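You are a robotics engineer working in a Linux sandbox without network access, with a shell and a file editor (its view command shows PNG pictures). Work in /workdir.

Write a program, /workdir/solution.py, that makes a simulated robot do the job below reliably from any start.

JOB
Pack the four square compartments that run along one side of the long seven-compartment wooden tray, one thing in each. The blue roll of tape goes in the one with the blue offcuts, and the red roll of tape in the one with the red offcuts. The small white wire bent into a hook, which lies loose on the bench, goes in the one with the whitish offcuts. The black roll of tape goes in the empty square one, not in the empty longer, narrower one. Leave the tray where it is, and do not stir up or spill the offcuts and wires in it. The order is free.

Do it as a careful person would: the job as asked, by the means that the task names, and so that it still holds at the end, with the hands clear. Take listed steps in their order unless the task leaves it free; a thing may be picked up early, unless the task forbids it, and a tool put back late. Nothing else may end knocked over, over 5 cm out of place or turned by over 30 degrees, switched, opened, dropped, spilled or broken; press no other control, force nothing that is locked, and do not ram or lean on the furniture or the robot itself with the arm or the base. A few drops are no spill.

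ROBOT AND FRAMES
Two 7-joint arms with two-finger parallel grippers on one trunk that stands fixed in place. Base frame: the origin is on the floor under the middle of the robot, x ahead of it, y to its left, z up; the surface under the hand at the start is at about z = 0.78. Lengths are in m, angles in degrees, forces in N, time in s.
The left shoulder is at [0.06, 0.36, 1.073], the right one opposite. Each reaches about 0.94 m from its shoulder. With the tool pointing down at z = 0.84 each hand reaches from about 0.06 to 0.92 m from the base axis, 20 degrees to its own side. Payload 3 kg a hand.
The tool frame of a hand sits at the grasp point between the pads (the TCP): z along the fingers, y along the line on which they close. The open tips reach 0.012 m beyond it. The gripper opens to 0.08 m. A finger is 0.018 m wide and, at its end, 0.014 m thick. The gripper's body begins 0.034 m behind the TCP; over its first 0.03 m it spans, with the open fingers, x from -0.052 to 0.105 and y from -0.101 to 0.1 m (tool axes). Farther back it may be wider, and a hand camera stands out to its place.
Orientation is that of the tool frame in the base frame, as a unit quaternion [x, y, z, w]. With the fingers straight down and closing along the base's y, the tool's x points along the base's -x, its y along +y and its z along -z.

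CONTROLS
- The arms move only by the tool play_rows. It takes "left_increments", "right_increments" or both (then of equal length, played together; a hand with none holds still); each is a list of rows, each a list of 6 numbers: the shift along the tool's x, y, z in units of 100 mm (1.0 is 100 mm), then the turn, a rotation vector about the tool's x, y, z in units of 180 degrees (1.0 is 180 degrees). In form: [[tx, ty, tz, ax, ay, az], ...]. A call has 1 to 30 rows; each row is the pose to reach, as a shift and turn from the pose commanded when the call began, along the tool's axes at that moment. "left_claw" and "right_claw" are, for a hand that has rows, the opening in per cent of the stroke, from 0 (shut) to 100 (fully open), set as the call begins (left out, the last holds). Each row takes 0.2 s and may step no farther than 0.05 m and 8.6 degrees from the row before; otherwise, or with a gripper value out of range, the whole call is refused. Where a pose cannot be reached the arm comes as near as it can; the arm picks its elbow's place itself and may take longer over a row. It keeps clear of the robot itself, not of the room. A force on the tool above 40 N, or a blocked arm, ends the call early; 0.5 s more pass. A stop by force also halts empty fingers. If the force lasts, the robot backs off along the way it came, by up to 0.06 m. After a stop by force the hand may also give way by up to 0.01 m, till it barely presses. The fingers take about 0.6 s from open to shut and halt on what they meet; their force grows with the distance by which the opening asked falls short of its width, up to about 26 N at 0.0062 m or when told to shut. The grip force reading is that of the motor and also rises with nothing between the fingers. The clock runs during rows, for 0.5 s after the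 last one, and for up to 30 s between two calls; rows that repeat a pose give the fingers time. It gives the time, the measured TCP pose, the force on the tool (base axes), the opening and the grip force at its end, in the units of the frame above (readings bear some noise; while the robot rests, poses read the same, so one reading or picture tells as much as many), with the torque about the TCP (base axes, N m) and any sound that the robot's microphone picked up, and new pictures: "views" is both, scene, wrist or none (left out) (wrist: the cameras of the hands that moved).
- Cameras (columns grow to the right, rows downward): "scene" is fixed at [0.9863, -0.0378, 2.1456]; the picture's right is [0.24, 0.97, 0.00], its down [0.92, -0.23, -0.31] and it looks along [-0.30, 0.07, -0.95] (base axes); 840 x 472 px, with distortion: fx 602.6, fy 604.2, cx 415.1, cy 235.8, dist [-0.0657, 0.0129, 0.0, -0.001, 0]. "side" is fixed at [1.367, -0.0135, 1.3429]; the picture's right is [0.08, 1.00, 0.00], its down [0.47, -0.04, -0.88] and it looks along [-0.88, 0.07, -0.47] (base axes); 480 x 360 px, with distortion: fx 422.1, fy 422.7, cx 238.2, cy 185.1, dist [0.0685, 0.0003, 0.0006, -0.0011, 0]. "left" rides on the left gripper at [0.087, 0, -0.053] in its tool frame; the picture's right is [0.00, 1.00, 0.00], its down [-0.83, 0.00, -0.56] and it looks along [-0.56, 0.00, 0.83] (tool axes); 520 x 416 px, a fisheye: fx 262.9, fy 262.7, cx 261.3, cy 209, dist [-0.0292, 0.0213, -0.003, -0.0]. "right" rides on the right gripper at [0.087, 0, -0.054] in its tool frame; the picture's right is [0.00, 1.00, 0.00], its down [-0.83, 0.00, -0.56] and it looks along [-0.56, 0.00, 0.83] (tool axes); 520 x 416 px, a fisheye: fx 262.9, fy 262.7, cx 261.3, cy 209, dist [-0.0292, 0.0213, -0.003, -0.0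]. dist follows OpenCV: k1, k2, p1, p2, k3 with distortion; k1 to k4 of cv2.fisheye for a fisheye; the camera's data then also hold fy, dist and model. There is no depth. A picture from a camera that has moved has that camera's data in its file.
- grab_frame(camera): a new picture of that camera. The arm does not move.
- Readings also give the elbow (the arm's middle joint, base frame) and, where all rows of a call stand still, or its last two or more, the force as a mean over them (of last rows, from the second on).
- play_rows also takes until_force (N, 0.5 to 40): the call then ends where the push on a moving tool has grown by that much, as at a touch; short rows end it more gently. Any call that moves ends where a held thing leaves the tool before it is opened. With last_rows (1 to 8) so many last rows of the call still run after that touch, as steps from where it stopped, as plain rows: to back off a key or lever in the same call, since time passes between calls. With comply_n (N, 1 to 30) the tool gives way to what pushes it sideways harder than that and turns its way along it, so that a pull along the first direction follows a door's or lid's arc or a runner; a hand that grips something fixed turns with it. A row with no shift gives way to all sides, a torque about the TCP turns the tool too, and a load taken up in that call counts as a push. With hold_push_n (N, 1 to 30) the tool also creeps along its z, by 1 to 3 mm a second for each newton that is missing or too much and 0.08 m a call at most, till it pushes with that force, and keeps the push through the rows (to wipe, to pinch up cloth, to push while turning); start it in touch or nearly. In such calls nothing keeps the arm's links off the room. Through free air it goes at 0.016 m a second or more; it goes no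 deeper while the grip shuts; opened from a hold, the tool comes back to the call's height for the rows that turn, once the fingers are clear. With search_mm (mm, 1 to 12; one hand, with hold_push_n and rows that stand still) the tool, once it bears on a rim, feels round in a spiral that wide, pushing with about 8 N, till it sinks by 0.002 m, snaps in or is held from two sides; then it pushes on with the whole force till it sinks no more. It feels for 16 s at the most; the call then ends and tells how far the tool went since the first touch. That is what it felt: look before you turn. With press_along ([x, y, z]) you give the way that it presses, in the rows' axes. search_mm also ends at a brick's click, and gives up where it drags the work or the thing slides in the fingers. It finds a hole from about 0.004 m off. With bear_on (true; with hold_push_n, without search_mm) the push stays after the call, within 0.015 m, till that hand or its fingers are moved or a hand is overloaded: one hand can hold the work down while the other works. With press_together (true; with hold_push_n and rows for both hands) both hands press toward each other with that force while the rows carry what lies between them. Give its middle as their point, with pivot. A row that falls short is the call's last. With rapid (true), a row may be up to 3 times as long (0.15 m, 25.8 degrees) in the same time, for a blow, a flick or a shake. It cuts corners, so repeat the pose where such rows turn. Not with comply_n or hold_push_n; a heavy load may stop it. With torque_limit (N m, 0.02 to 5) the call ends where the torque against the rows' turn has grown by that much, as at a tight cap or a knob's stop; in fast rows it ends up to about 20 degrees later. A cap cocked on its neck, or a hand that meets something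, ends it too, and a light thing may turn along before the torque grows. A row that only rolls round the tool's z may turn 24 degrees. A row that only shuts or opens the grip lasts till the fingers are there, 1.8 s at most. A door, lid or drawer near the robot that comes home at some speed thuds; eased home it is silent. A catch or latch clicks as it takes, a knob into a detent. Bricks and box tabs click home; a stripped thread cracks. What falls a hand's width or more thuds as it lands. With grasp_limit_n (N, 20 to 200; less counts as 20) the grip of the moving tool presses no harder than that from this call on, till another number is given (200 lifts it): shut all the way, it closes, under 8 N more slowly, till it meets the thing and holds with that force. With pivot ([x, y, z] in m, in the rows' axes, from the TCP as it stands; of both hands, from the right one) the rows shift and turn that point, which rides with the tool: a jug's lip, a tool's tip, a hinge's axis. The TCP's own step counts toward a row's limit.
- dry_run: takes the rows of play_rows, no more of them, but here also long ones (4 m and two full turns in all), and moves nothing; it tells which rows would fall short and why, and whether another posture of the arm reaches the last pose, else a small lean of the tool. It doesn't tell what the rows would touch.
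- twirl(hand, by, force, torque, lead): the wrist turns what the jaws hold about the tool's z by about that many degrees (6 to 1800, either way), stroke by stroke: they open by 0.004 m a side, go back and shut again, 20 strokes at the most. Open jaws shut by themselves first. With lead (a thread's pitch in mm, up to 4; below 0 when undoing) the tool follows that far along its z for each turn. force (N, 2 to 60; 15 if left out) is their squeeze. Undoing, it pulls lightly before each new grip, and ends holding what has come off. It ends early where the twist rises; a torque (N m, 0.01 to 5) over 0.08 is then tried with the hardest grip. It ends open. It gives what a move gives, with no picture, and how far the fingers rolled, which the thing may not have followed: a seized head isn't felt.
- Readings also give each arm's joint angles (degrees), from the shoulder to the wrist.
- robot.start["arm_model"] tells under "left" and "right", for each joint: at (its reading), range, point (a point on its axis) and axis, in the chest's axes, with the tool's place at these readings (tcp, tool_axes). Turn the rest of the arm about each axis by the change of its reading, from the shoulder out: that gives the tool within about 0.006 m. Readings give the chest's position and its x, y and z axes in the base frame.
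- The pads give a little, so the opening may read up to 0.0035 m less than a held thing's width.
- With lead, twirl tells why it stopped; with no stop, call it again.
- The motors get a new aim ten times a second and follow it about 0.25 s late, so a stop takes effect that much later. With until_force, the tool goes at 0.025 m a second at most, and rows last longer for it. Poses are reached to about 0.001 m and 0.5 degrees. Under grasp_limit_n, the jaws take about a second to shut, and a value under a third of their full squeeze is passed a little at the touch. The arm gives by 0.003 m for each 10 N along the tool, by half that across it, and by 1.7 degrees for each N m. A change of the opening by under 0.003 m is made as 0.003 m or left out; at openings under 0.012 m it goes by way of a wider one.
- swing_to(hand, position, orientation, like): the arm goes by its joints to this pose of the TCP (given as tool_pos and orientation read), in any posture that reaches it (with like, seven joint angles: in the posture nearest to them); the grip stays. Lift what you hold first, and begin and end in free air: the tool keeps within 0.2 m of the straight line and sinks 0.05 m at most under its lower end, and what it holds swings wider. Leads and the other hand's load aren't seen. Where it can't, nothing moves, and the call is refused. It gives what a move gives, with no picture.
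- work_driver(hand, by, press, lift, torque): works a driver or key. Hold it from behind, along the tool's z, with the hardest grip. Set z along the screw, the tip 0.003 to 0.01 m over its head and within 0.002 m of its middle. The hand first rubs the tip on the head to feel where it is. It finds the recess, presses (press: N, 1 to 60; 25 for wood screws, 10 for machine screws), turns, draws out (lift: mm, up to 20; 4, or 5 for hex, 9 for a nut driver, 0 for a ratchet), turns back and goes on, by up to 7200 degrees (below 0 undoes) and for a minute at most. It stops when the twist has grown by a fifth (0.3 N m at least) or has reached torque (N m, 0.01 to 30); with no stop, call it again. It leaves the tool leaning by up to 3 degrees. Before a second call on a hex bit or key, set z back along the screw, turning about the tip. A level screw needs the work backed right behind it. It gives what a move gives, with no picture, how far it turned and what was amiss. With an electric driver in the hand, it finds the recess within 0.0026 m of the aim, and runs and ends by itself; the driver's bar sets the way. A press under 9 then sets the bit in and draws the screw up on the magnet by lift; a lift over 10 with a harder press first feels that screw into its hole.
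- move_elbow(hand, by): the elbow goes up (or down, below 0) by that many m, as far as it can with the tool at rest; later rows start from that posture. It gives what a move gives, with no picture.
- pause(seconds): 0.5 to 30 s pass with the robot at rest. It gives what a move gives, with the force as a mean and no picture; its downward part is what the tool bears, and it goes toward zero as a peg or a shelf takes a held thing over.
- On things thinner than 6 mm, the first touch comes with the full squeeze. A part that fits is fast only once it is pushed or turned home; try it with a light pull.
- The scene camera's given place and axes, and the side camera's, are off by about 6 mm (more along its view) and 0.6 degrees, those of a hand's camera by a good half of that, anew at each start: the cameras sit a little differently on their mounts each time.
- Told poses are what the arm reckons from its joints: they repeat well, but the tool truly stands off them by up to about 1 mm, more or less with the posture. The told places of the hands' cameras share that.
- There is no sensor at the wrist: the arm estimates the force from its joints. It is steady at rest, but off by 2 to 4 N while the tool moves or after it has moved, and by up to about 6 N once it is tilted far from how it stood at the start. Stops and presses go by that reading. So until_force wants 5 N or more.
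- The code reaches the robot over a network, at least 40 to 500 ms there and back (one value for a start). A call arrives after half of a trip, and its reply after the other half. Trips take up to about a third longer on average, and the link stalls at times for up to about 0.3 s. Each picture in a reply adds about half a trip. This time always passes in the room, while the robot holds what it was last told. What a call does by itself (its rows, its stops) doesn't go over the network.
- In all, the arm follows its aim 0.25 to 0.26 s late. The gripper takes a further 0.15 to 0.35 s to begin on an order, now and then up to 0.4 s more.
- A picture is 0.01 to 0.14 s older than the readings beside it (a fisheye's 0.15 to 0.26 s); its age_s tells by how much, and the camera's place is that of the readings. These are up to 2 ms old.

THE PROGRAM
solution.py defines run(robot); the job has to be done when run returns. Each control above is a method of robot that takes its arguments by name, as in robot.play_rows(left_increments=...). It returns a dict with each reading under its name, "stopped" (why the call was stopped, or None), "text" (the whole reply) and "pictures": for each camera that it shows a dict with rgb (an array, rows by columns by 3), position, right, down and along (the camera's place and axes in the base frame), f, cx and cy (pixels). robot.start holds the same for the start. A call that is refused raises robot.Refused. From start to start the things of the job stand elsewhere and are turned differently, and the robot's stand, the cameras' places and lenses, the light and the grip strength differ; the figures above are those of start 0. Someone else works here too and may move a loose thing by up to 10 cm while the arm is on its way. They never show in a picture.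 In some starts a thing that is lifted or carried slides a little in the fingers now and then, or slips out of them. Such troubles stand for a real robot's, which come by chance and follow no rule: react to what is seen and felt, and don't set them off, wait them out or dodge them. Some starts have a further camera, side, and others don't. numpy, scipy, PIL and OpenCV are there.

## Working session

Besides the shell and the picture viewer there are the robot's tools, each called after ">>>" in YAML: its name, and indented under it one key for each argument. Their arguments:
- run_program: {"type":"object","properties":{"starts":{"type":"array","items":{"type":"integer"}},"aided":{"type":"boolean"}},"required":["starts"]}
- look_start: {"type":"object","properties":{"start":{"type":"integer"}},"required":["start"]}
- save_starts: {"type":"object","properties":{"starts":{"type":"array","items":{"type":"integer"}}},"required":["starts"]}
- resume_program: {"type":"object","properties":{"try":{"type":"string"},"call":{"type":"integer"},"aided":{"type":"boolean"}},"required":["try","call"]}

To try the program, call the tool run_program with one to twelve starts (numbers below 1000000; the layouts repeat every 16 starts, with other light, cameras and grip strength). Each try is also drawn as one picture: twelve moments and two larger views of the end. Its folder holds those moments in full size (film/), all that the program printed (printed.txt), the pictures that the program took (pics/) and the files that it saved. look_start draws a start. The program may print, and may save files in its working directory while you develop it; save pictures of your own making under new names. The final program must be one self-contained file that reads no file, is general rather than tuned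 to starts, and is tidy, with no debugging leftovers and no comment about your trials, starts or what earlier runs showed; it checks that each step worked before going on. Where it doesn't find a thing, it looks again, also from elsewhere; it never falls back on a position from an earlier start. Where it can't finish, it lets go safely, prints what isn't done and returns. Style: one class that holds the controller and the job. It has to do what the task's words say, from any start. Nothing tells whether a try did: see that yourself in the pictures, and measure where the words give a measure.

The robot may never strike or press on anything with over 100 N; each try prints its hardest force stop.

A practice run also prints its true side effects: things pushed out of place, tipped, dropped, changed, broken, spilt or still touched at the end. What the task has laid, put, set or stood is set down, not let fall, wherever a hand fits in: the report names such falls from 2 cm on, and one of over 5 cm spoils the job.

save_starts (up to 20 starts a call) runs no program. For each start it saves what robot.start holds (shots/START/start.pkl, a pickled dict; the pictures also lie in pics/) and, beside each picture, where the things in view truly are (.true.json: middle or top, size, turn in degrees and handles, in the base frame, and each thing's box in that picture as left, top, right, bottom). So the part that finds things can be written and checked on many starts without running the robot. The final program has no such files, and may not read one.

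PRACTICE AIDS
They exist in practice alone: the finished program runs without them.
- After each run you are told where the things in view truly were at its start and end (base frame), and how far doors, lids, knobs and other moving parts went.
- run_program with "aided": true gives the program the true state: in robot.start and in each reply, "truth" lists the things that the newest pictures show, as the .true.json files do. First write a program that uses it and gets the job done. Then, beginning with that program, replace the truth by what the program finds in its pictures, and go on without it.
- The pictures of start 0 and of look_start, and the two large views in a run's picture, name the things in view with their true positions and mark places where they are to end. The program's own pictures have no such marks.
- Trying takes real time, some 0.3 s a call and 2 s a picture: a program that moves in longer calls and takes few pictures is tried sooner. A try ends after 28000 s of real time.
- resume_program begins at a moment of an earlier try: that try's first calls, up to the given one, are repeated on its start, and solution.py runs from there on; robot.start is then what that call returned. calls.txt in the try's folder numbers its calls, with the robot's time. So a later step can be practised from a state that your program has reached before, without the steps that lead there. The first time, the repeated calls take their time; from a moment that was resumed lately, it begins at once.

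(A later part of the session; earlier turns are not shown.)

View /workdir/view/scene0.png

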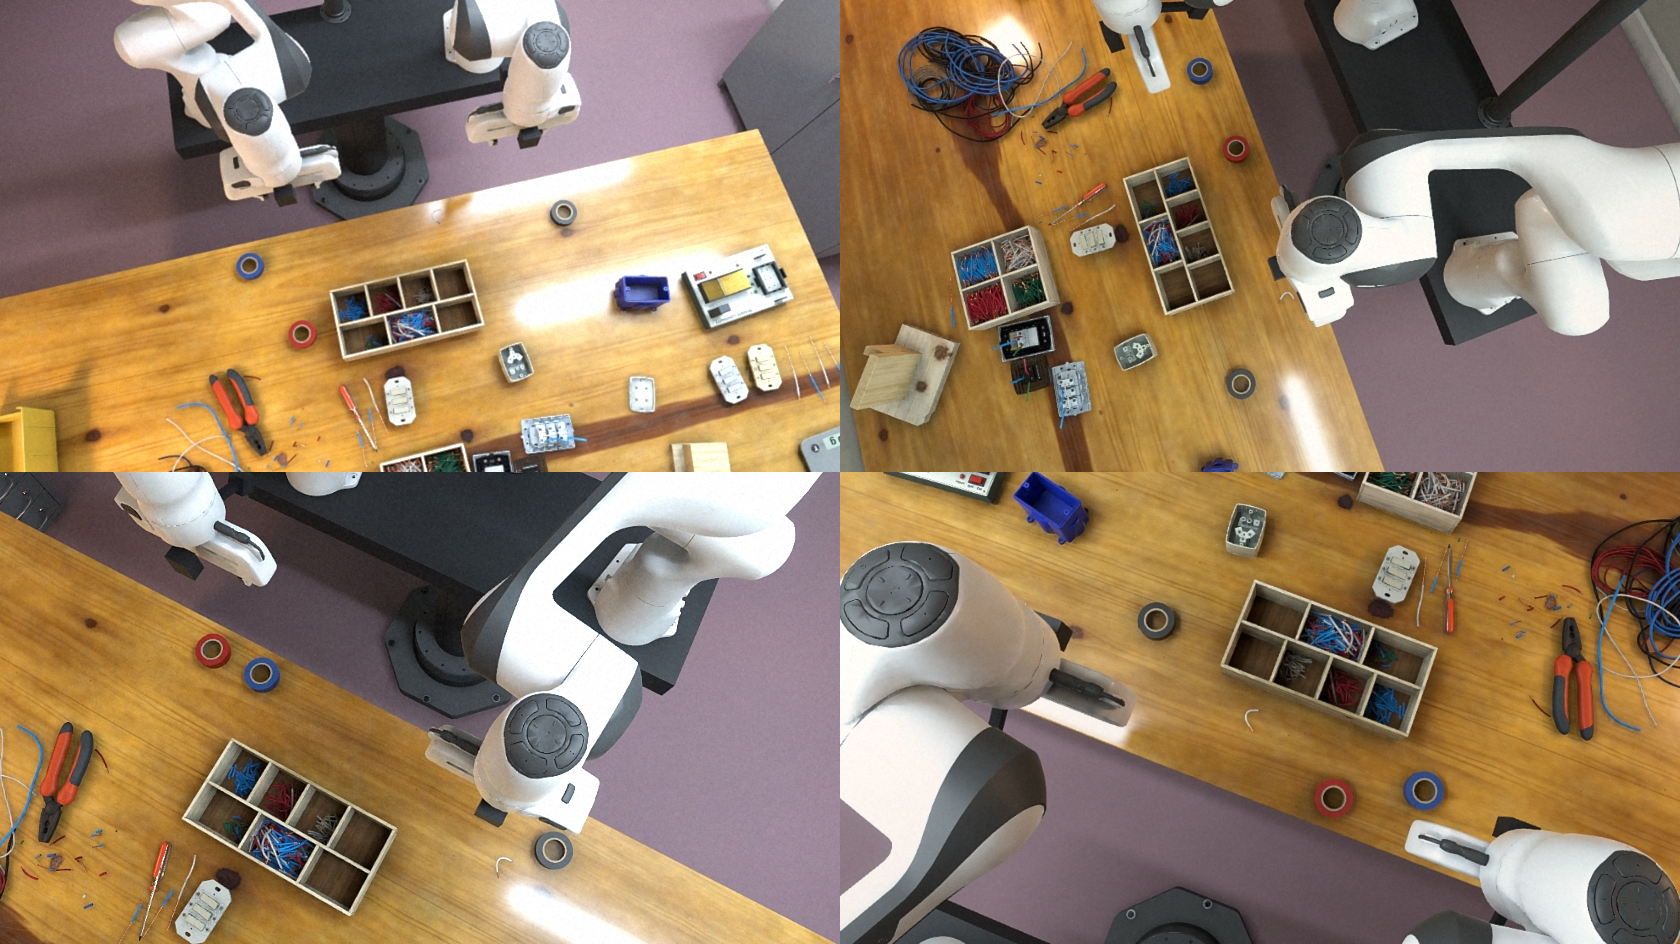

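View /workdir/view/scene1.png

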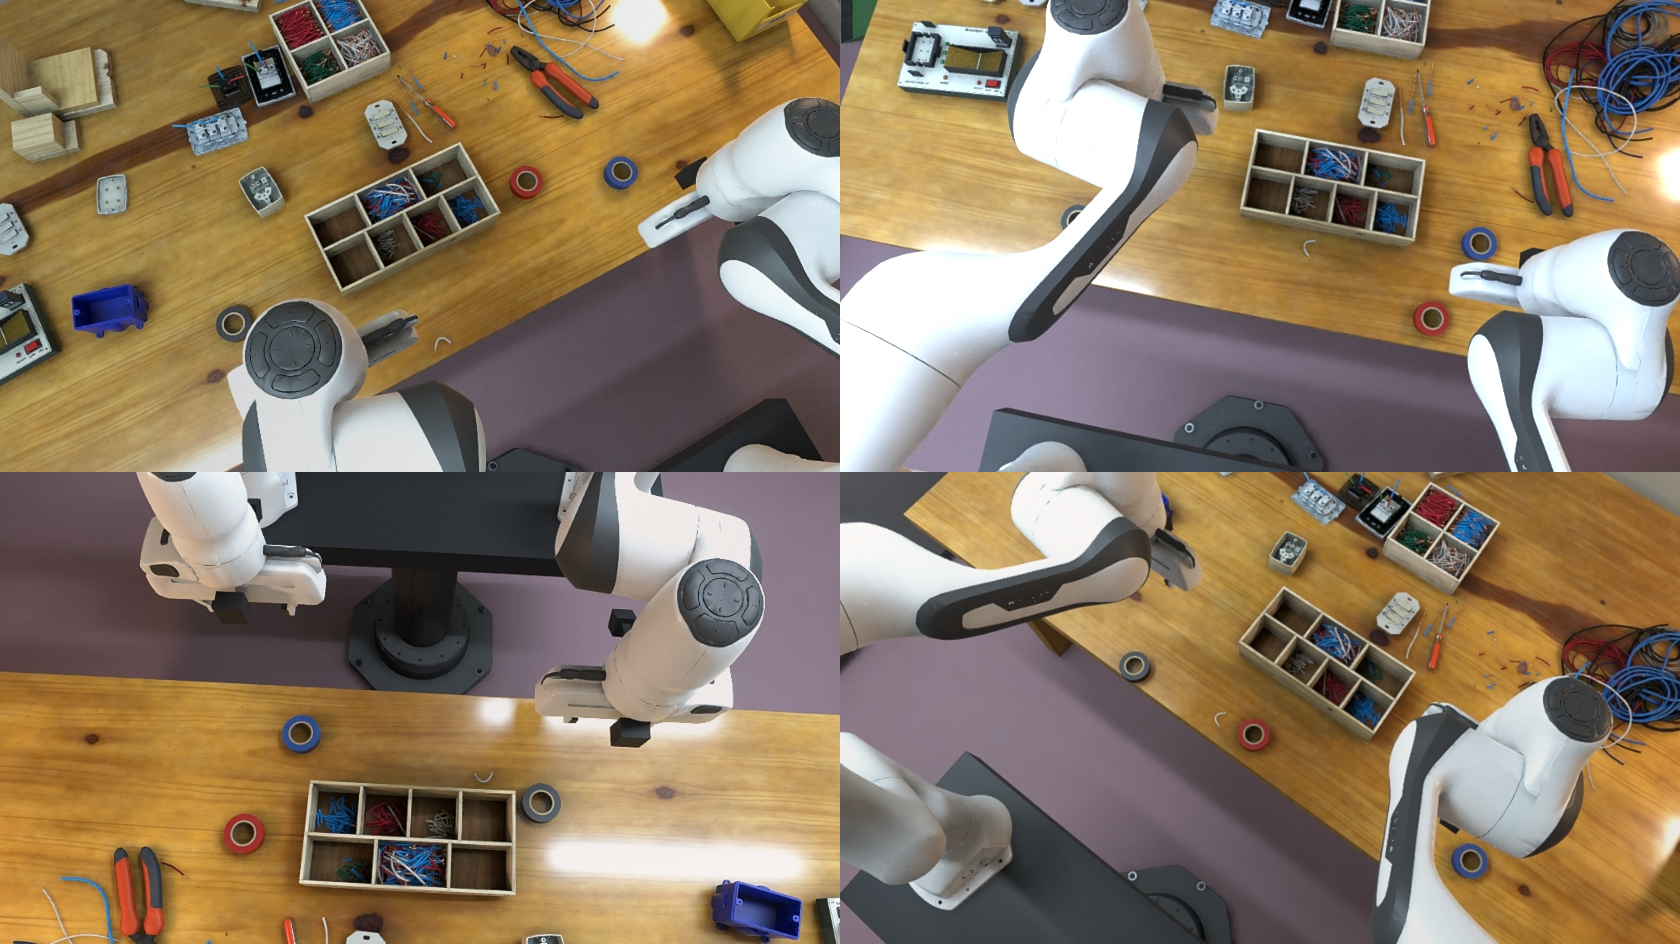

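```bash
cd /workdir; cat > dev/z1.py <<'E'
import cv2, numpy as np
def crop(f,box,k):
    im=cv2.imread(f); l,t,r,b=box
    return cv2.resize(im[t:b,l:r],None,fx=k,fy=k,interpolation=cv2.INTER_CUBIC)
a=crop('shots/0/pics/000_side.png',(40,20,160,110),6)
b=crop('shots/0/pics/000_left.png',(310,110,430,200),6)
c=crop('shots/0/pics/000_left.png',(40,280,220,415),4)
d=crop('shots/6/pics/000_scene.png',(280,230,580,455),2.4)
cv2.imwrite('view/z1.png',np.vstack([np.hstack([a,b]),np.hstack([c,d])]))
E
python3 dev/z1.py; cat shots/11/pics/000_scene.true.json | python3 -c "
import json,sys
for t in json.load(sys.stdin)['things']: print(t)"
```

```text
{'name': 'insulating tape', 'centre': [0.674, 0.324, 0.789], 'size': [0.062, 0.062, 0.019], 'yaw': -164.0, 'tilt': 0, 'foot_top_z': [0.78, 0.799], 'box': [317, 316, 344, 344]}
{'name': 'empty square compartment', 'top': [0.745, 0.115, 0.784], 'size': [0.074, 0.077], 'yaw': 0.0}
{'name': 'hooked white wire', 'centre': [0.582, 0.216, 0.782], 'size': [0.039, 0.023, 0.005], 'yaw': 4.0, 'tilt': 0, 'foot_top_z': [0.779, 0.784], 'box': [377, 303, 391, 314]}
{'name': 'white offcut compartment', 'top': [0.745, 0.035, 0.784], 'size': [0.074, 0.072], 'yaw': 0.0}
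{'name': 'insulating tape', 'centre': [0.568, -0.19, 0.789], 'size': [0.062, 0.062, 0.019], 'yaw': -158.0, 'tilt': 0, 'foot_top_z': [0.78, 0.799], 'box': [453, 147, 478, 174]}
{'name': 'red offcut compartment', 'top': [0.745, -0.041, 0.784], 'size': [0.074, 0.07], 'yaw': 0.0}
{'name': 'insulating tape', 'centre': [0.721, -0.311, 0.789], 'size': [0.062, 0.062, 0.019], 'yaw': -19.0, 'tilt': 0, 'foot_top_z': [0.78, 0.799], 'box': [419, 77, 445, 104]}
{'name': 'blue offcut compartment', 'top': [0.745, -0.117, 0.784], 'size': [0.074, 0.073], 'yaw': 0.0}
{'name': 'short blue wire', 'centre': [0.756, -0.112, 0.793], 'size': [0.066, 0.005, 0.004], 'yaw': 74.0, 'tilt': 92, 'foot_top_z': [0.782, 0.803], 'box': [375, 145, 392, 161]}
{'name': 'red insulation offcut', 'centre': [0.758, -0.055, 0.793], 'size': [0.045, 0.007, 0.004], 'yaw': 96.0, 'tilt': 21, 'foot_top_z': [0.783, 0.803], 'box': [368, 167, 376, 182]}
{'name': 'short white wire', 'centre': [0.747, -0.024, 0.795], 'size': [0.068, 0.004, 0.003], 'yaw': 34.0, 'tilt': 150, 'foot_top_z': [0.783, 0.808], 'box': [358, 186, 384, 188]}
{'name': 'short blue wire', 'centre': [0.803, 0.03, 0.823], 'size': [0.054, 0.011, 0.005], 'yaw': 69.0, 'tilt': 22, 'foot_top_z': [0.818, 0.829], 'box': [327, 187, 344, 202]}
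{'name': 'red insulation offcut', 'centre': [0.747, -0.016, 0.794], 'size': [0.04, 0.011, 0.005], 'yaw': 21.0, 'tilt': 39, 'foot_top_z': [0.788, 0.799], 'box': [360, 188, 377, 192]}
{'name': 'short blue wire', 'centre': [0.808, 0.024, 0.829], 'size': [0.051, 0.01, 0.005], 'yaw': 142.0, 'tilt': 27, 'foot_top_z': [0.819, 0.839], 'box': [332, 181, 341, 200]}
{'name': 'long offcut tray', 'centre': [0.78, 0.0, 0.812], 'size': [0.154, 0.316, 0.064], 'yaw': 0.0, 'tilt': 0, 'foot_top_z': [0.78, 0.844], 'box': [289, 112, 411, 263]}
{'name': 'short blue wire', 'centre': [0.813, 0.014, 0.831], 'size': [0.04, 0.007, 0.004], 'yaw': 135.0, 'tilt': 131, 'foot_top_z': [0.823, 0.84], 'box': [332, 180, 339, 195]}
```

View /workdir/view/z1.png

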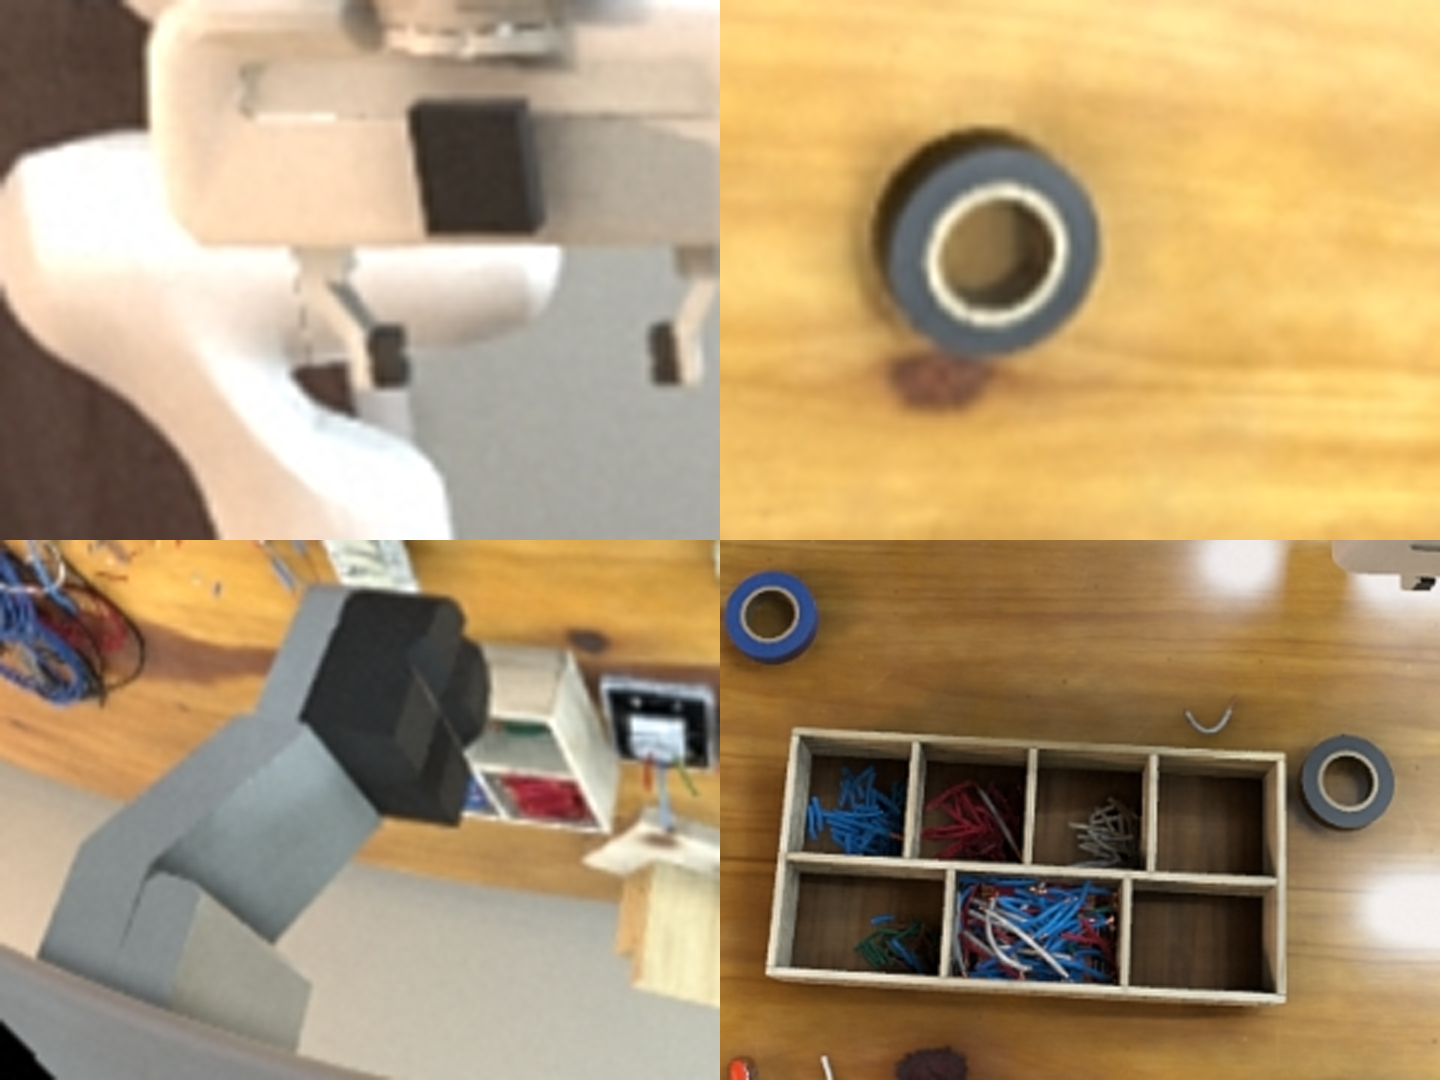

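```bash
cd /workdir; cat > dev/explib.py <<'E'
import numpy as np, cv2, pickle
from scipy.spatial.transform import Rotation as Rot, Slerp
np.set_printoptions(precision=4, suppress=True, linewidth=150)
def down(yaw=0.0):
    return Rot.from_euler('z', yaw, degrees=True) * Rot.from_quat([0,1,0,0])
class X:
    def __init__(s, robot):
        s.r=robot; s.last=dict(robot.start); s.cmd={}; s.n=0; s.saved=[]
        for h in ('left','right'): s.sync(h)
    def sync(s,h):
        s.cmd[h]=(np.array(s.last[h+'_tool_pos']),Rot.from_quat(s.last[h+'_orientation']))
    def pos(s,h): return np.array(s.last[h+'_tool_pos'])
    def note(s,h,tag=''):
        l=s.last
        print(tag,'t',l['time'],'p',l[h+'_tool_pos'],'q',l[h+'_orientation'],'F',l[h+'_contact_force'],'gap',l[h+'_finger_gap'],'gf',l[h+'_finger_force'],'stop',l['stopped'])
    def move(s,h,p=None,R=None,claw=None,step=0.04,hold=0,tag=None,**kw):
        p0,R0=s.cmd[h]
        p=p0 if p is None else np.array(p,float); R=R0 if R is None else R
        rv=(R0.inv()*R).as_rotvec()
        n=max(1,int(np.ceil(max(np.linalg.norm(p-p0)/step,np.degrees(np.linalg.norm(rv))/8))))
        d=R0.inv().apply(p-p0)
        rows=[list(np.r_[d*k/n*10,rv*k/n/np.pi]) for k in range(1,n+1)]
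        rows+= [rows[-1]]*hold
        a={h+'_increments':rows}
        if claw is not None: a[h+'_claw']=claw
        r=s.r.play_rows(**a,**kw); s.last.update(r)
        if r['stopped']: s.sync(h)
        else: s.cmd[h]=(p,R)
        if tag is not None: s.note(h,tag)
        return r
    def snap(s,cam,tag=''):
        r=s.r.grab_frame(camera=cam)
        p=r['pictures'][cam]
        d={k:v for k,v in s.last.items() if k not in('pictures',)}
        d.update({k:v for k,v in r.items() if k!='pictures'})
        s.saved.append(dict(tag=tag,cam=cam,pic=p,state=d))
        return r
    def dump(s,name='snaps.pkl'):
        pickle.dump(s.saved,open(name,'wb'))
def things(r,name):
    t=r['truth']
    return [x for x in t if name in x['name']]
E
cat > dev/exp1.py <<'E'
def run(robot):
    x=X(robot); h='right'
    print(type(robot.start['truth']), str(robot.start['truth'])[:600])
    c=np.array([0.539,-0.334])
    x.move(h,[c[0]+0.04,c[1],0.90],down(0),claw=0,tag='over')
    r=x.snap(h,'over'); print(list(r.keys())); print(r['text'])
    x.move(h,[c[0],c[1],0.84],tag='near'); x.snap(h,'near')
    x.move(h,[c[0],c[1],0.8135],tag='close',step=0.01); x.snap(h,'close')
    r=x.move(h,[c[0],c[1],0.797],tag='in',step=0.002,until_force=6); print(r['text']); x.snap(h,'in')
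    x.move(h,None,claw=20,hold=5,tag='open'); x.snap(h,'open')
    x.move(h,[c[0],c[1],0.85],tag='lift',step=0.01); r=x.snap(h,'lift'); print(r.get('truth'))
    x.snap('side','lift')
    x.dump()
E
cat dev/explib.py dev/exp1.py > solution.py
```

```text
(no output)
```

>>> run_program:
  starts: [0]
  aided: true

```text
start 0: the program ran to its end; ended at 19 s after 13 calls; force stops 0; side effects: tape blue is still touched; picture: runs/002_start0/film.png
truly, at the start (base frame, m): insulating tape middle [0.583, 0.424, 0.789], turned 52.0 degrees; empty square compartment top [0.695, 0.115, 0.784], turned 0.0 degrees; hooked white wire middle [0.517, 0.122, 0.782], turned -17.0 degrees; white offcut compartment top [0.695, 0.036, 0.784], turned 0.0 degrees; insulating tape middle [0.725, -0.242, 0.789], turned -175.0 degrees; red offcut compartment top [0.695, -0.041, 0.784], turned 0.0 degrees; insulating tape middle [0.539, -0.334, 0.789], turned -169.0 degrees; blue offcut compartment top [0.695, -0.117, 0.784], turned 0.0 degrees; short blue wire middle [0.706, -0.112, 0.793], turned 74.0 degrees; red insulation offcut middle [0.681, -0.059, 0.788], turned 122.0 degrees; red insulation offcut middle [0.704, -0.056, 0.791], turned 96.0 degrees; red insulation offcut middle [0.708, -0.054, 0.793], turned 96.0 degrees; short white wire middle [0.697, -0.024, 0.795], turned 34.0 degrees; red insulation offcut middle [0.697, -0.016, 0.794], turned 21.0 degrees; short blue wire middle [0.74, -0.013, 0.818], turned 90.0 degrees; red insulation offcut middle [0.69, -0.008, 0.788], turned 4.0 degrees
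truly, at the end (base frame, m): insulating tape middle [0.583, 0.424, 0.789], turned 52.0 degrees; empty square compartment top [0.695, 0.115, 0.784], turned 0.0 degrees; hooked white wire middle [0.517, 0.122, 0.782], turned -17.0 degrees; white offcut compartment top [0.695, 0.036, 0.784], turned 0.0 degrees; insulating tape middle [0.725, -0.242, 0.789], turned -175.0 degrees; red offcut compartment top [0.695, -0.041, 0.784], turned 0.0 degrees; insulating tape middle [0.539, -0.334, 0.843], turned -169.0 degrees; blue offcut compartment top [0.695, -0.117, 0.784], turned 0.0 degrees; short red wire middle [0.795, -0.366, 0.782], turned -116.0 degrees; short blue wire middle [0.706, -0.112, 0.793], turned 74.0 degrees; red insulation offcut middle [0.681, -0.059, 0.788], turned 122.0 degrees; orange combination pliers middle [0.863, -0.395, 0.789], turned 21.0 degrees; red insulation offcut middle [0.704, -0.056, 0.791], turned 96.0 degrees; red insulation offcut middle [0.708, -0.054, 0.793], turned 96.0 degrees; pliers handle middle [0.853, -0.425, 0.789], turned to 0.0 degrees (shut 0.0, open 30.0); short white wire middle [0.697, -0.024, 0.795], turned 34.0 degrees
truly, parts that move: pliers handle turns from 0 (shut) to 30 (open) degrees: 0 at the start, 0 to 0 on the way, 0 at the end
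, 1.0]]
open t 15.8 p [0.5387, -0.3338, 0.7972] q [-0.001, 1.0, 0.0, -0.001] F [-0.3, -0.8, 1.3] gap 0.0042 gf 0.2 stop None
lift t 18.1 p [0.5383, -0.3337, 0.8501] q [-0.001, 1.0, 0.0, -0.001] F [-0.2, -0.5, -1.6] gap 0.0042 gf 0.0 stop None
[{'name': 'insulating tape', 'centre': [0.583, 0.424, 0.789], 'size': [0.062, 0.062, 0.019], 'yaw': 52.0, 'tilt': 0, 'foot_top_z': [0.78, 0.799]}, {'name': 'empty square compartment', 'top': [0.695, 0.115, 0.784], 'size': [0.074, 0.077], 'yaw': 0.0}, {'name': 'hooked white wire', 'centre': [0.517, 0.122, 0.782], 'size': [0.039, 0.023, 0.005], 'yaw': -17.0, 'tilt': 0, 'foot_top_z': [0.779, 0.784]}, {'name': 'white offcut compartment', 'top': [0.695, 0.036, 0.784], 'size': [0.074, 0.072], 'yaw': 0.0}, {'name': 'insulating tape', 'centre': [0.725, -0.242, 0.789], 'size': [0.062, 0.062, 0.019], 'yaw': -175.0, 'tilt': 0, 'foot_top_z': [0.78, 0.799]}, {'name': 'red offcut compartment', 'top': [0.695, -0.041, 0.784], 'size': [0.074, 0.07], 'yaw': 0.0}, {'name': 'insulating tape', 'centre': [0.539, -0.334, 0.843], 'size': [0.062, 0.062, 0.019], 'yaw': -169.0, 'tilt': 0, 'foot_top_z': [0.833, 0.852]}, {'name': 'blue offcut compartment', 'top': [0.695, -0.117, 0.784], 'size': [0.074, 0.073], 'yaw': 0.0}, {'name': 'short red wire', 'centre': [0.795, -0.366, 0.782], 'size': [0.052, 0.007, 0.004], 'yaw': -116.0, 'tilt': 0, 'foot_top_z': [0.78, 0.783]}, {'name': 'short blue wire', 'centre': [0.706, -0.112, 0.793], 'size': [0.066, 0.005, 0.004], 'yaw': 74.0, 'tilt': 92, 'foot_top_z': [0.782, 0.803]}, {'name': 'red insulation offcut', 'centre': [0.681, -0.059, 0.788], 'size': [0.035, 0.006, 0.004], 'yaw': 122.0, 'tilt': 154, 'foot_top_z': [0.782, 0.794]}, {'name': 'orange combination pliers', 'centre': [0.863, -0.395, 0.789], 'size': [0.203, 0.058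, 0.018], 'yaw': 21.0, 'tilt': 0, 'foot_top_z': [0.78, 0.798]}, {'name': 'red insulation offcut', 'centre': [0.704, -0.056, 0.791], 'size': [0.035, 0.006, 0.004], 'yaw': 96.0, 'tilt': 91, 'foot_top_z': [0.782, 0.801]}, {'name': 'red insulation offcut', 'centre': [0.708, -0.054, 0.793], 'size': [0.045, 0.007, 0.004], 'yaw': 96.0, 'tilt': 21, 'foot_top_z': [0.783, 0.803]}, {'name': 'pliers handle', 'centre': [0.853, -0.425, 0.789], 'moves': 'turns', 'axis': [0.0, 0.0, 1.0], 'pivot': [0.907, -0.391, 0.789], 'now': 0.0, 'shut_open': [0.0, 30.0]}, {'name': 'short white wire', 'centre': [0.697, -0.024, 0.795], 'size': [0.068, 0.004, 0.003], 'yaw': 34.0, 'tilt': 150, 'foot_top_z': [0.783, 0.808]}]
```

```bash
cd /workdir; ls -R runs/002_start0; cut -c1-260 runs/002_start0/printed.txt | grep -v "^left\|^chest"; cat runs/002_start0/calls.txt | cut -c1-200; cat > dev/mont.py <<'E'
import sys,cv2,numpy as np
def mont(ims,cols,out,k=1.0,labels=None):
    ims=[cv2.resize(i,None,fx=k,fy=k,interpolation=cv2.INTER_CUBIC if k>1 else cv2.INTER_AREA) if k!=1 else i.copy() for i in ims]
    H=max(i.shape[0] for i in ims); W=max(i.shape[1] for i in ims)
    rows=(len(ims)+cols-1)//cols
    o=np.zeros((rows*H,cols*W,3),np.uint8)
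    for n,i in enumerate(ims):
        if i.ndim==2: i=cv2.cvtColor(i,cv2.COLOR_GRAY2BGR)
        if labels is not None: cv2.putText(i,str(labels[n]),(3,14),0,0.5,(0,255,0),1)
        o[n//cols*H:n//cols*H+i.shape[0],n%cols*W:n%cols*W+i.shape[1]]=i
    cv2.imwrite(out,o)
if __name__=='__main__':
    cols=int(sys.argv[1]);k=float(sys.argv[2]);fs=sys.argv[3:]
    mont([cv2.imread(f) for f in fs],cols,'view/m.png',k,[f.split('/')[-1] for f in fs])
E
python3 dev/mont.py 3 1 $(ls runs/002_start0/pics/*.png | grep -v 000_ | tail -6)
```

```text
runs/002_start0:
calls.txt
film
film.png
pics
printed.txt
snaps.pkl
solution.py

runs/002_start0/film:
00_0s.png
01_0s.png
02_6s.png
03_6s.png
04_6s.png
05_6s.png
06_16s.png
07_16s.png
08_16s.png
09_16s.png
10_19s.png
11_19s.png

runs/002_start0/pics:
000_left.json
000_left.png
000_right.json
000_right.png
000_scene.json
000_scene.png
000_side.json
000_side.png
002_right.json
002_right.png
004_right.json
004_right.png
007_right.json
007_right.png
009_right.json
009_right.png
012_right.json
012_right.png
014_right.json
014_right.png
015_side.json
015_side.png
<class 'list'> [{'name': 'insulating tape', 'centre': [0.583, 0.424, 0.789], 'size': [0.062, 0.062, 0.019], 'yaw': 52.0, 'tilt': 0, 'foot_top_z': [0.78, 0.799]}, {'name': 'empty square compartment', 'top': [0.695, 0.115, 0.784], 'size': [0.074, 0.077], 'yaw': 
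over t 2.3 p [0.5782, -0.3345, 0.9003] q [-0.001, 1.0, 0.001, -0.002] F [0.4, 0.6, 1.8] gap 0.0 gf 20.4 stop None
['stopped', 'text', 'taken', 'truth', 'pictures']
taken
near t 3.9 p [0.5382, -0.3343, 0.8403] q [-0.001, 1.0, 0.0, 0.0] F [-0.8, -0.3, -0.6] gap 0.0 gf 20.2 stop None
close t 5.6 p [0.5384, -0.3339, 0.8135] q [-0.001, 1.0, 0.0, -0.001] F [-0.7, -0.3, 0.1] gap 0.0 gf 20.6 stop None
in t 8.7 p [0.5387, -0.3338, 0.7977] q [-0.001, 1.0, 0.0, -0.001] F [0.1, -1.1, 1.7] gap 0.0 gf 20.2 stop None
time: 8.7
right_tool_pos: [0.5387, -0.3338, 0.7977]
right_orientation: [-0.001, 1.0, 0.0, -0.001]
right_contact_force: [0.1, -1.1, 1.7]
right_torque: [0.1, 0.04, 0.24]
right_finger_gap: 0.0
right_finger_force: 20.2
right_joint angles: [5.9, 20.4, -2.4, 140.4, 2.6, 19.3, 1.1]
right_elbow: [0.2469, -0.3442, 1.34]
right joints allow a turn about the tool's z of: [160.0, -260.0]
open t 15.8 p [0.5387, -0.3338, 0.7972] q [-0.001, 1.0, 0.0, -0.001] F [-0.3, -0.8, 1.3] gap 0.0042 gf 0.2 stop None
lift t 18.1 p [0.5383, -0.3337, 0.8501] q [-0.001, 1.0, 0.0, -0.001] F [-0.2, -0.5, -1.6] gap 0.0042 gf 0.0 stop None
[{'name': 'insulating tape', 'centre': [0.583, 0.424, 0.789], 'size': [0.062, 0.062, 0.019], 'yaw': 52.0, 'tilt': 0, 'foot_top_z': [0.78, 0.799]}, {'name': 'empty square compartment', 'top': [0.695, 0.115, 0.784], 'size': [0.074, 0.077], 'yaw': 0.0}, {'name': 
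1 2.3 s play_rows
2 2.5 s grab_frame
3 3.9 s play_rows
4 4.1 s grab_frame
5 5.6 s play_rows
6 6.0 s grab_frame
7 8.7 s play_rows
8 8.9 s grab_frame
9 15.8 s play_rows
10 16.1 s grab_frame
11 18.1 s play_rows
12 18.4 s grab_frame
13 18.7 s grab_frame
```

View /workdir/view/m.png

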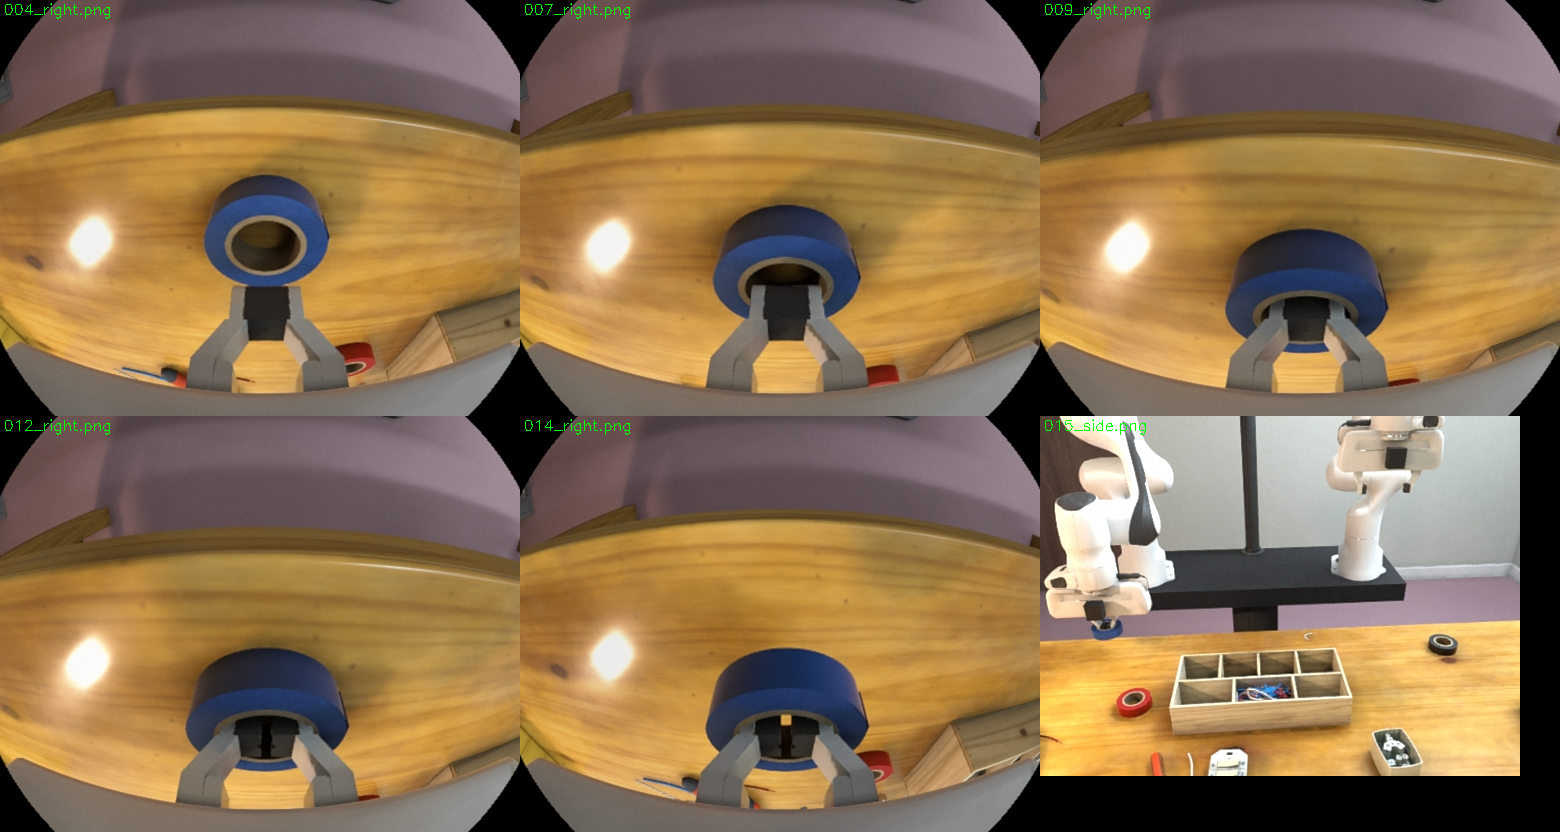

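```bash
cd /workdir; cat > dev/exp2.py <<'E'
def run(robot):
    x=X(robot); h='right'
    x.move('left',[0.45,0.40,1.05],down(0))
    # probe outline against the near wall of the tray (x=0.653)
    for yaw,alist in ((0,[0.015,0.022,0.028,0.034,0.042,0.050,0.056]),(180,[0.022,0.028,0.034,0.045,0.07,0.09,0.1,0.11])):
        x.move(h,[0.6,-0.05,0.90],down(0 if yaw==0 else 90),claw=0)
        if yaw: x.move(h,[0.6,-0.002,0.90],down(180))
        for a in alist:
            p=np.array([0.653-a,-0.002,0.83])
            x.move(h,p)
            x.move(h,p-[0,0,0.012],step=0.01)
            r=x.move(h,[p[0],p[1],0.793],step=0.001,until_force=6,tag=f'yaw {yaw} a {a}')
            x.move(h,p)
    x.move(h,[0.55,-0.1,0.95],down(90))
    x.move(h,[0.50,-0.1,1.0],down(90),claw=0)
    # left camera looks at the right hand from the side
    Rl=Rot.from_euler('x',-50,degrees=True)*down(-90)
    x.move('left',[0.50,0.12,0.93],Rl,claw=100); x.snap('left','hand')
    x.move(h,[0.50,-0.1,1.0],down(0)); x.snap('left','hand2')
    x.move(h,[0.50,-0.1,1.0],down(-90)); x.snap('left','hand3')
    x.move(h,[0.45,-0.35,1.05],down(0))
    h='left'
    x.move(h,[0.517,0.122,0.95],down(0))
    x.move(h,[0.517,0.122,0.85],down(0)); x.snap(h,'hook')
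    x.move(h,[0.55,0.122,0.83],down(0)); x.snap(h,'hook')
    x.move(h,[0.70,0.0,0.93],down(0)); x.snap(h,'tray')
    x.move(h,[0.70,0.0,0.98],Rot.from_euler('y',25,degrees=True)*down(0),tag='tilt'); x.snap(h,'tray')
    x.dump()
E
cat dev/explib.py dev/exp2.py > solution.py
```

```text
(no output)
```

>>> run_program:
  starts: [0]

```text
start 0: the program ran to its end; ended at 172 s after 82 calls; force stops 0; side effects: none; picture: runs/003_start0/film.png
truly, at the start (base frame, m): insulating tape middle [0.583, 0.424, 0.789], turned 52.0 degrees; empty square compartment top [0.695, 0.115, 0.784], turned 0.0 degrees; hooked white wire middle [0.517, 0.122, 0.782], turned -17.0 degrees; white offcut compartment top [0.695, 0.036, 0.784], turned 0.0 degrees; insulating tape middle [0.725, -0.242, 0.789], turned -175.0 degrees; red offcut compartment top [0.695, -0.041, 0.784], turned 0.0 degrees; insulating tape middle [0.539, -0.334, 0.789], turned -169.0 degrees; blue offcut compartment top [0.695, -0.117, 0.784], turned 0.0 degrees; short blue wire middle [0.706, -0.112, 0.793], turned 74.0 degrees; red insulation offcut middle [0.681, -0.059, 0.788], turned 122.0 degrees; red insulation offcut middle [0.704, -0.056, 0.791], turned 96.0 degrees; red insulation offcut middle [0.708, -0.054, 0.793], turned 96.0 degrees; short white wire middle [0.697, -0.024, 0.795], turned 34.0 degrees; red insulation offcut middle [0.697, -0.016, 0.794], turned 21.0 degrees; short blue wire middle [0.74, -0.013, 0.818], turned 90.0 degrees; red insulation offcut middle [0.69, -0.008, 0.788], turned 4.0 degrees
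truly, at the end (base frame, m): insulating tape middle [0.583, 0.424, 0.789], turned 52.0 degrees; empty square compartment top [0.695, 0.115, 0.784], turned 0.0 degrees; hooked white wire middle [0.517, 0.122, 0.782], turned -17.0 degrees; white offcut compartment top [0.695, 0.036, 0.784], turned 0.0 degrees; insulating tape middle [0.725, -0.242, 0.789], turned -175.0 degrees; red offcut compartment top [0.695, -0.041, 0.784], turned 0.0 degrees; insulating tape middle [0.539, -0.334, 0.789], turned -169.0 degrees; blue offcut compartment top [0.695, -0.117, 0.784], turned 0.0 degrees; short blue wire middle [0.761, 0.008, 0.83], turned 122.0 degrees; short blue wire middle [0.763, 0.015, 0.831], turned 137.0 degrees; short blue wire middle [0.75, 0.007, 0.824], turned 77.0 degrees; short blue wire middle [0.758, 0.024, 0.828], turned 142.0 degrees; short white wire middle [0.776, -0.002, 0.835], turned 55.0 degrees; short blue wire middle [0.761, -0.003, 0.828], turned 66.0 degrees; short blue wire middle [0.754, 0.003, 0.823], turned 86.0 degrees; short red wire middle [0.757, 0.016, 0.824], turned 96.0 degrees
, -0.0023, 0.798] q [0.002, 1.0, 0.0, 0.002] F [0.7, 0.0, 0.6] gap 0.0 gf 20.9 stop stopped in row 24 (right hand): the force on the tool changed by as much as was asked; the commanded pose now lies on the row's line, as far along as the tool got
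yaw 0 a 0.034 t 37.3 p [0.6187, -0.0019, 0.7976] q [0.003, 1.0, 0.001, 0.005] F [-1.0, 1.0, 0.7] gap 0.0 gf 20.6 stop stopped in row 24 (right hand): the force on the tool changed by as much as was asked; the commanded pose now lies on the row's line, as far along as the tool got
yaw 0 a 0.042 t 45.8 p [0.6114, -0.0021, 0.7978] q [0.003, 1.0, 0.002, 0.001] F [0.0, -1.3, 1.3] gap 0.0 gf 20.5 stop stopped in row 23 (right hand): the force on the tool changed by as much as was asked; the commanded pose now lies on the row's line, as far along as the tool got
yaw 0 a 0.05 t 54.5 p [0.6033, -0.0016, 0.7979] q [0.003, 1.0, 0.002, 0.002] F [-1.3, -0.2, 0.2] gap 0.0 gf 20.3 stop stopped in row 25 (right hand): the force on the tool changed by as much as was asked; the commanded pose now lies on the row's line, as far along as the tool got
yaw 0 a 0.056 t 63.4 p [0.5961, -0.0026, 0.7925] q [0.003, 1.0, 0.002, 0.001] F [1.5, 0.1, 0.5] gap 0.0 gf 20.9 stop None
yaw 180 a 0.022 t 78.8 p [0.6304, -0.0024, 0.7932] q [1.0, 0.004, -0.001, 0.003] F [1.1, -0.2, 2.7] gap 0.0 gf 20.9 stop None
yaw 180 a 0.028 t 87.6 p [0.6242, -0.0026, 0.7933] q [1.0, 0.004, -0.002, 0.003] F [0.2, -0.4, 1.3] gap 0.0 gf 20.1 stop None
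yaw 180 a 0.034 t 96.7 p [0.6187, -0.0025, 0.7932] q [1.0, 0.004, -0.002, 0.003] F [0.5, -0.5, 1.5] gap 0.0 gf 19.8 stop stopped in row 25 (right hand): the force on the tool changed by as much as was asked; the commanded pose now lies on the row's line, as far along as the tool got
yaw 180 a 0.045 t 105.7 p [0.6074, -0.0018, 0.7933] q [1.0, 0.004, -0.003, 0.003] F [-0.8, -0.5, 1.2] gap 0.0 gf 20.2 stop None
yaw 180 a 0.07 t 114.7 p [0.5825, -0.0018, 0.7936] q [1.0, 0.004, -0.003, 0.003] F [0.0, -0.6, 0.5] gap 0.0 gf 20.7 stop None
yaw 180 a 0.09 t 123.6 p [0.5629, -0.0016, 0.7938] q [1.0, 0.003, -0.001, 0.002] F [-0.3, -0.6, 3.5] gap 0.0 gf 20.6 stop None
yaw 180 a 0.1 t 132.5 p [0.5523, -0.0013, 0.793] q [1.0, 0.003, -0.003, 0.003] F [-1.4, -0.6, -0.5] gap 0.0 gf 20.6 stop None
yaw 180 a 0.11 t 141.3 p [0.5421, -0.0015, 0.7934] q [1.0, 0.003, -0.003, 0.003] F [0.8, 0.3, 0.5] gap 0.0 gf 20.2 stop None
tilt t 171.8 p [0.6981, 0.0004, 0.9679] q [0.003, 0.986, 0.002, -0.169] F [0.5, -1.6, -1.6] gap 0.0801 gf 0.0 stop None
```

```bash
cd /workdir; cut -c1-150 runs/003_start0/printed.txt | head -9; python3 dev/mont.py 3 1.1 $(ls runs/003_start0/pics/*.png | grep -v 000_ )
```

```text
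yaw 0 a 0.015 t 10.0 p [0.6375, -0.0018, 0.8079] q [0.001, 1.0, 0.0, 0.0] F [-0.4, -0.6, 2.0] gap 0.0 gf 19.9 stop stopped in row 14 (right hand): the
yaw 0 a 0.022 t 19.3 p [0.6317, -0.0019, 0.7969] q [0.001, 1.0, 0.0, 0.003] F [-0.4, -0.1, -0.4] gap 0.0 gf 20.5 stop stopped in row 25 (right hand): 
yaw 0 a 0.028 t 28.4 p [0.6249, -0.0023, 0.798] q [0.002, 1.0, 0.0, 0.002] F [0.7, 0.0, 0.6] gap 0.0 gf 20.9 stop stopped in row 24 (right hand): the 
yaw 0 a 0.034 t 37.3 p [0.6187, -0.0019, 0.7976] q [0.003, 1.0, 0.001, 0.005] F [-1.0, 1.0, 0.7] gap 0.0 gf 20.6 stop stopped in row 24 (right hand): 
yaw 0 a 0.042 t 45.8 p [0.6114, -0.0021, 0.7978] q [0.003, 1.0, 0.002, 0.001] F [0.0, -1.3, 1.3] gap 0.0 gf 20.5 stop stopped in row 23 (right hand): 
yaw 0 a 0.05 t 54.5 p [0.6033, -0.0016, 0.7979] q [0.003, 1.0, 0.002, 0.002] F [-1.3, -0.2, 0.2] gap 0.0 gf 20.3 stop stopped in row 25 (right hand): 
yaw 0 a 0.056 t 63.4 p [0.5961, -0.0026, 0.7925] q [0.003, 1.0, 0.002, 0.001] F [1.5, 0.1, 0.5] gap 0.0 gf 20.9 stop None
yaw 180 a 0.022 t 78.8 p [0.6304, -0.0024, 0.7932] q [1.0, 0.004, -0.001, 0.003] F [1.1, -0.2, 2.7] gap 0.0 gf 20.9 stop None
yaw 180 a 0.028 t 87.6 p [0.6242, -0.0026, 0.7933] q [1.0, 0.004, -0.002, 0.003] F [0.2, -0.4, 1.3] gap 0.0 gf 20.1 stop None
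```

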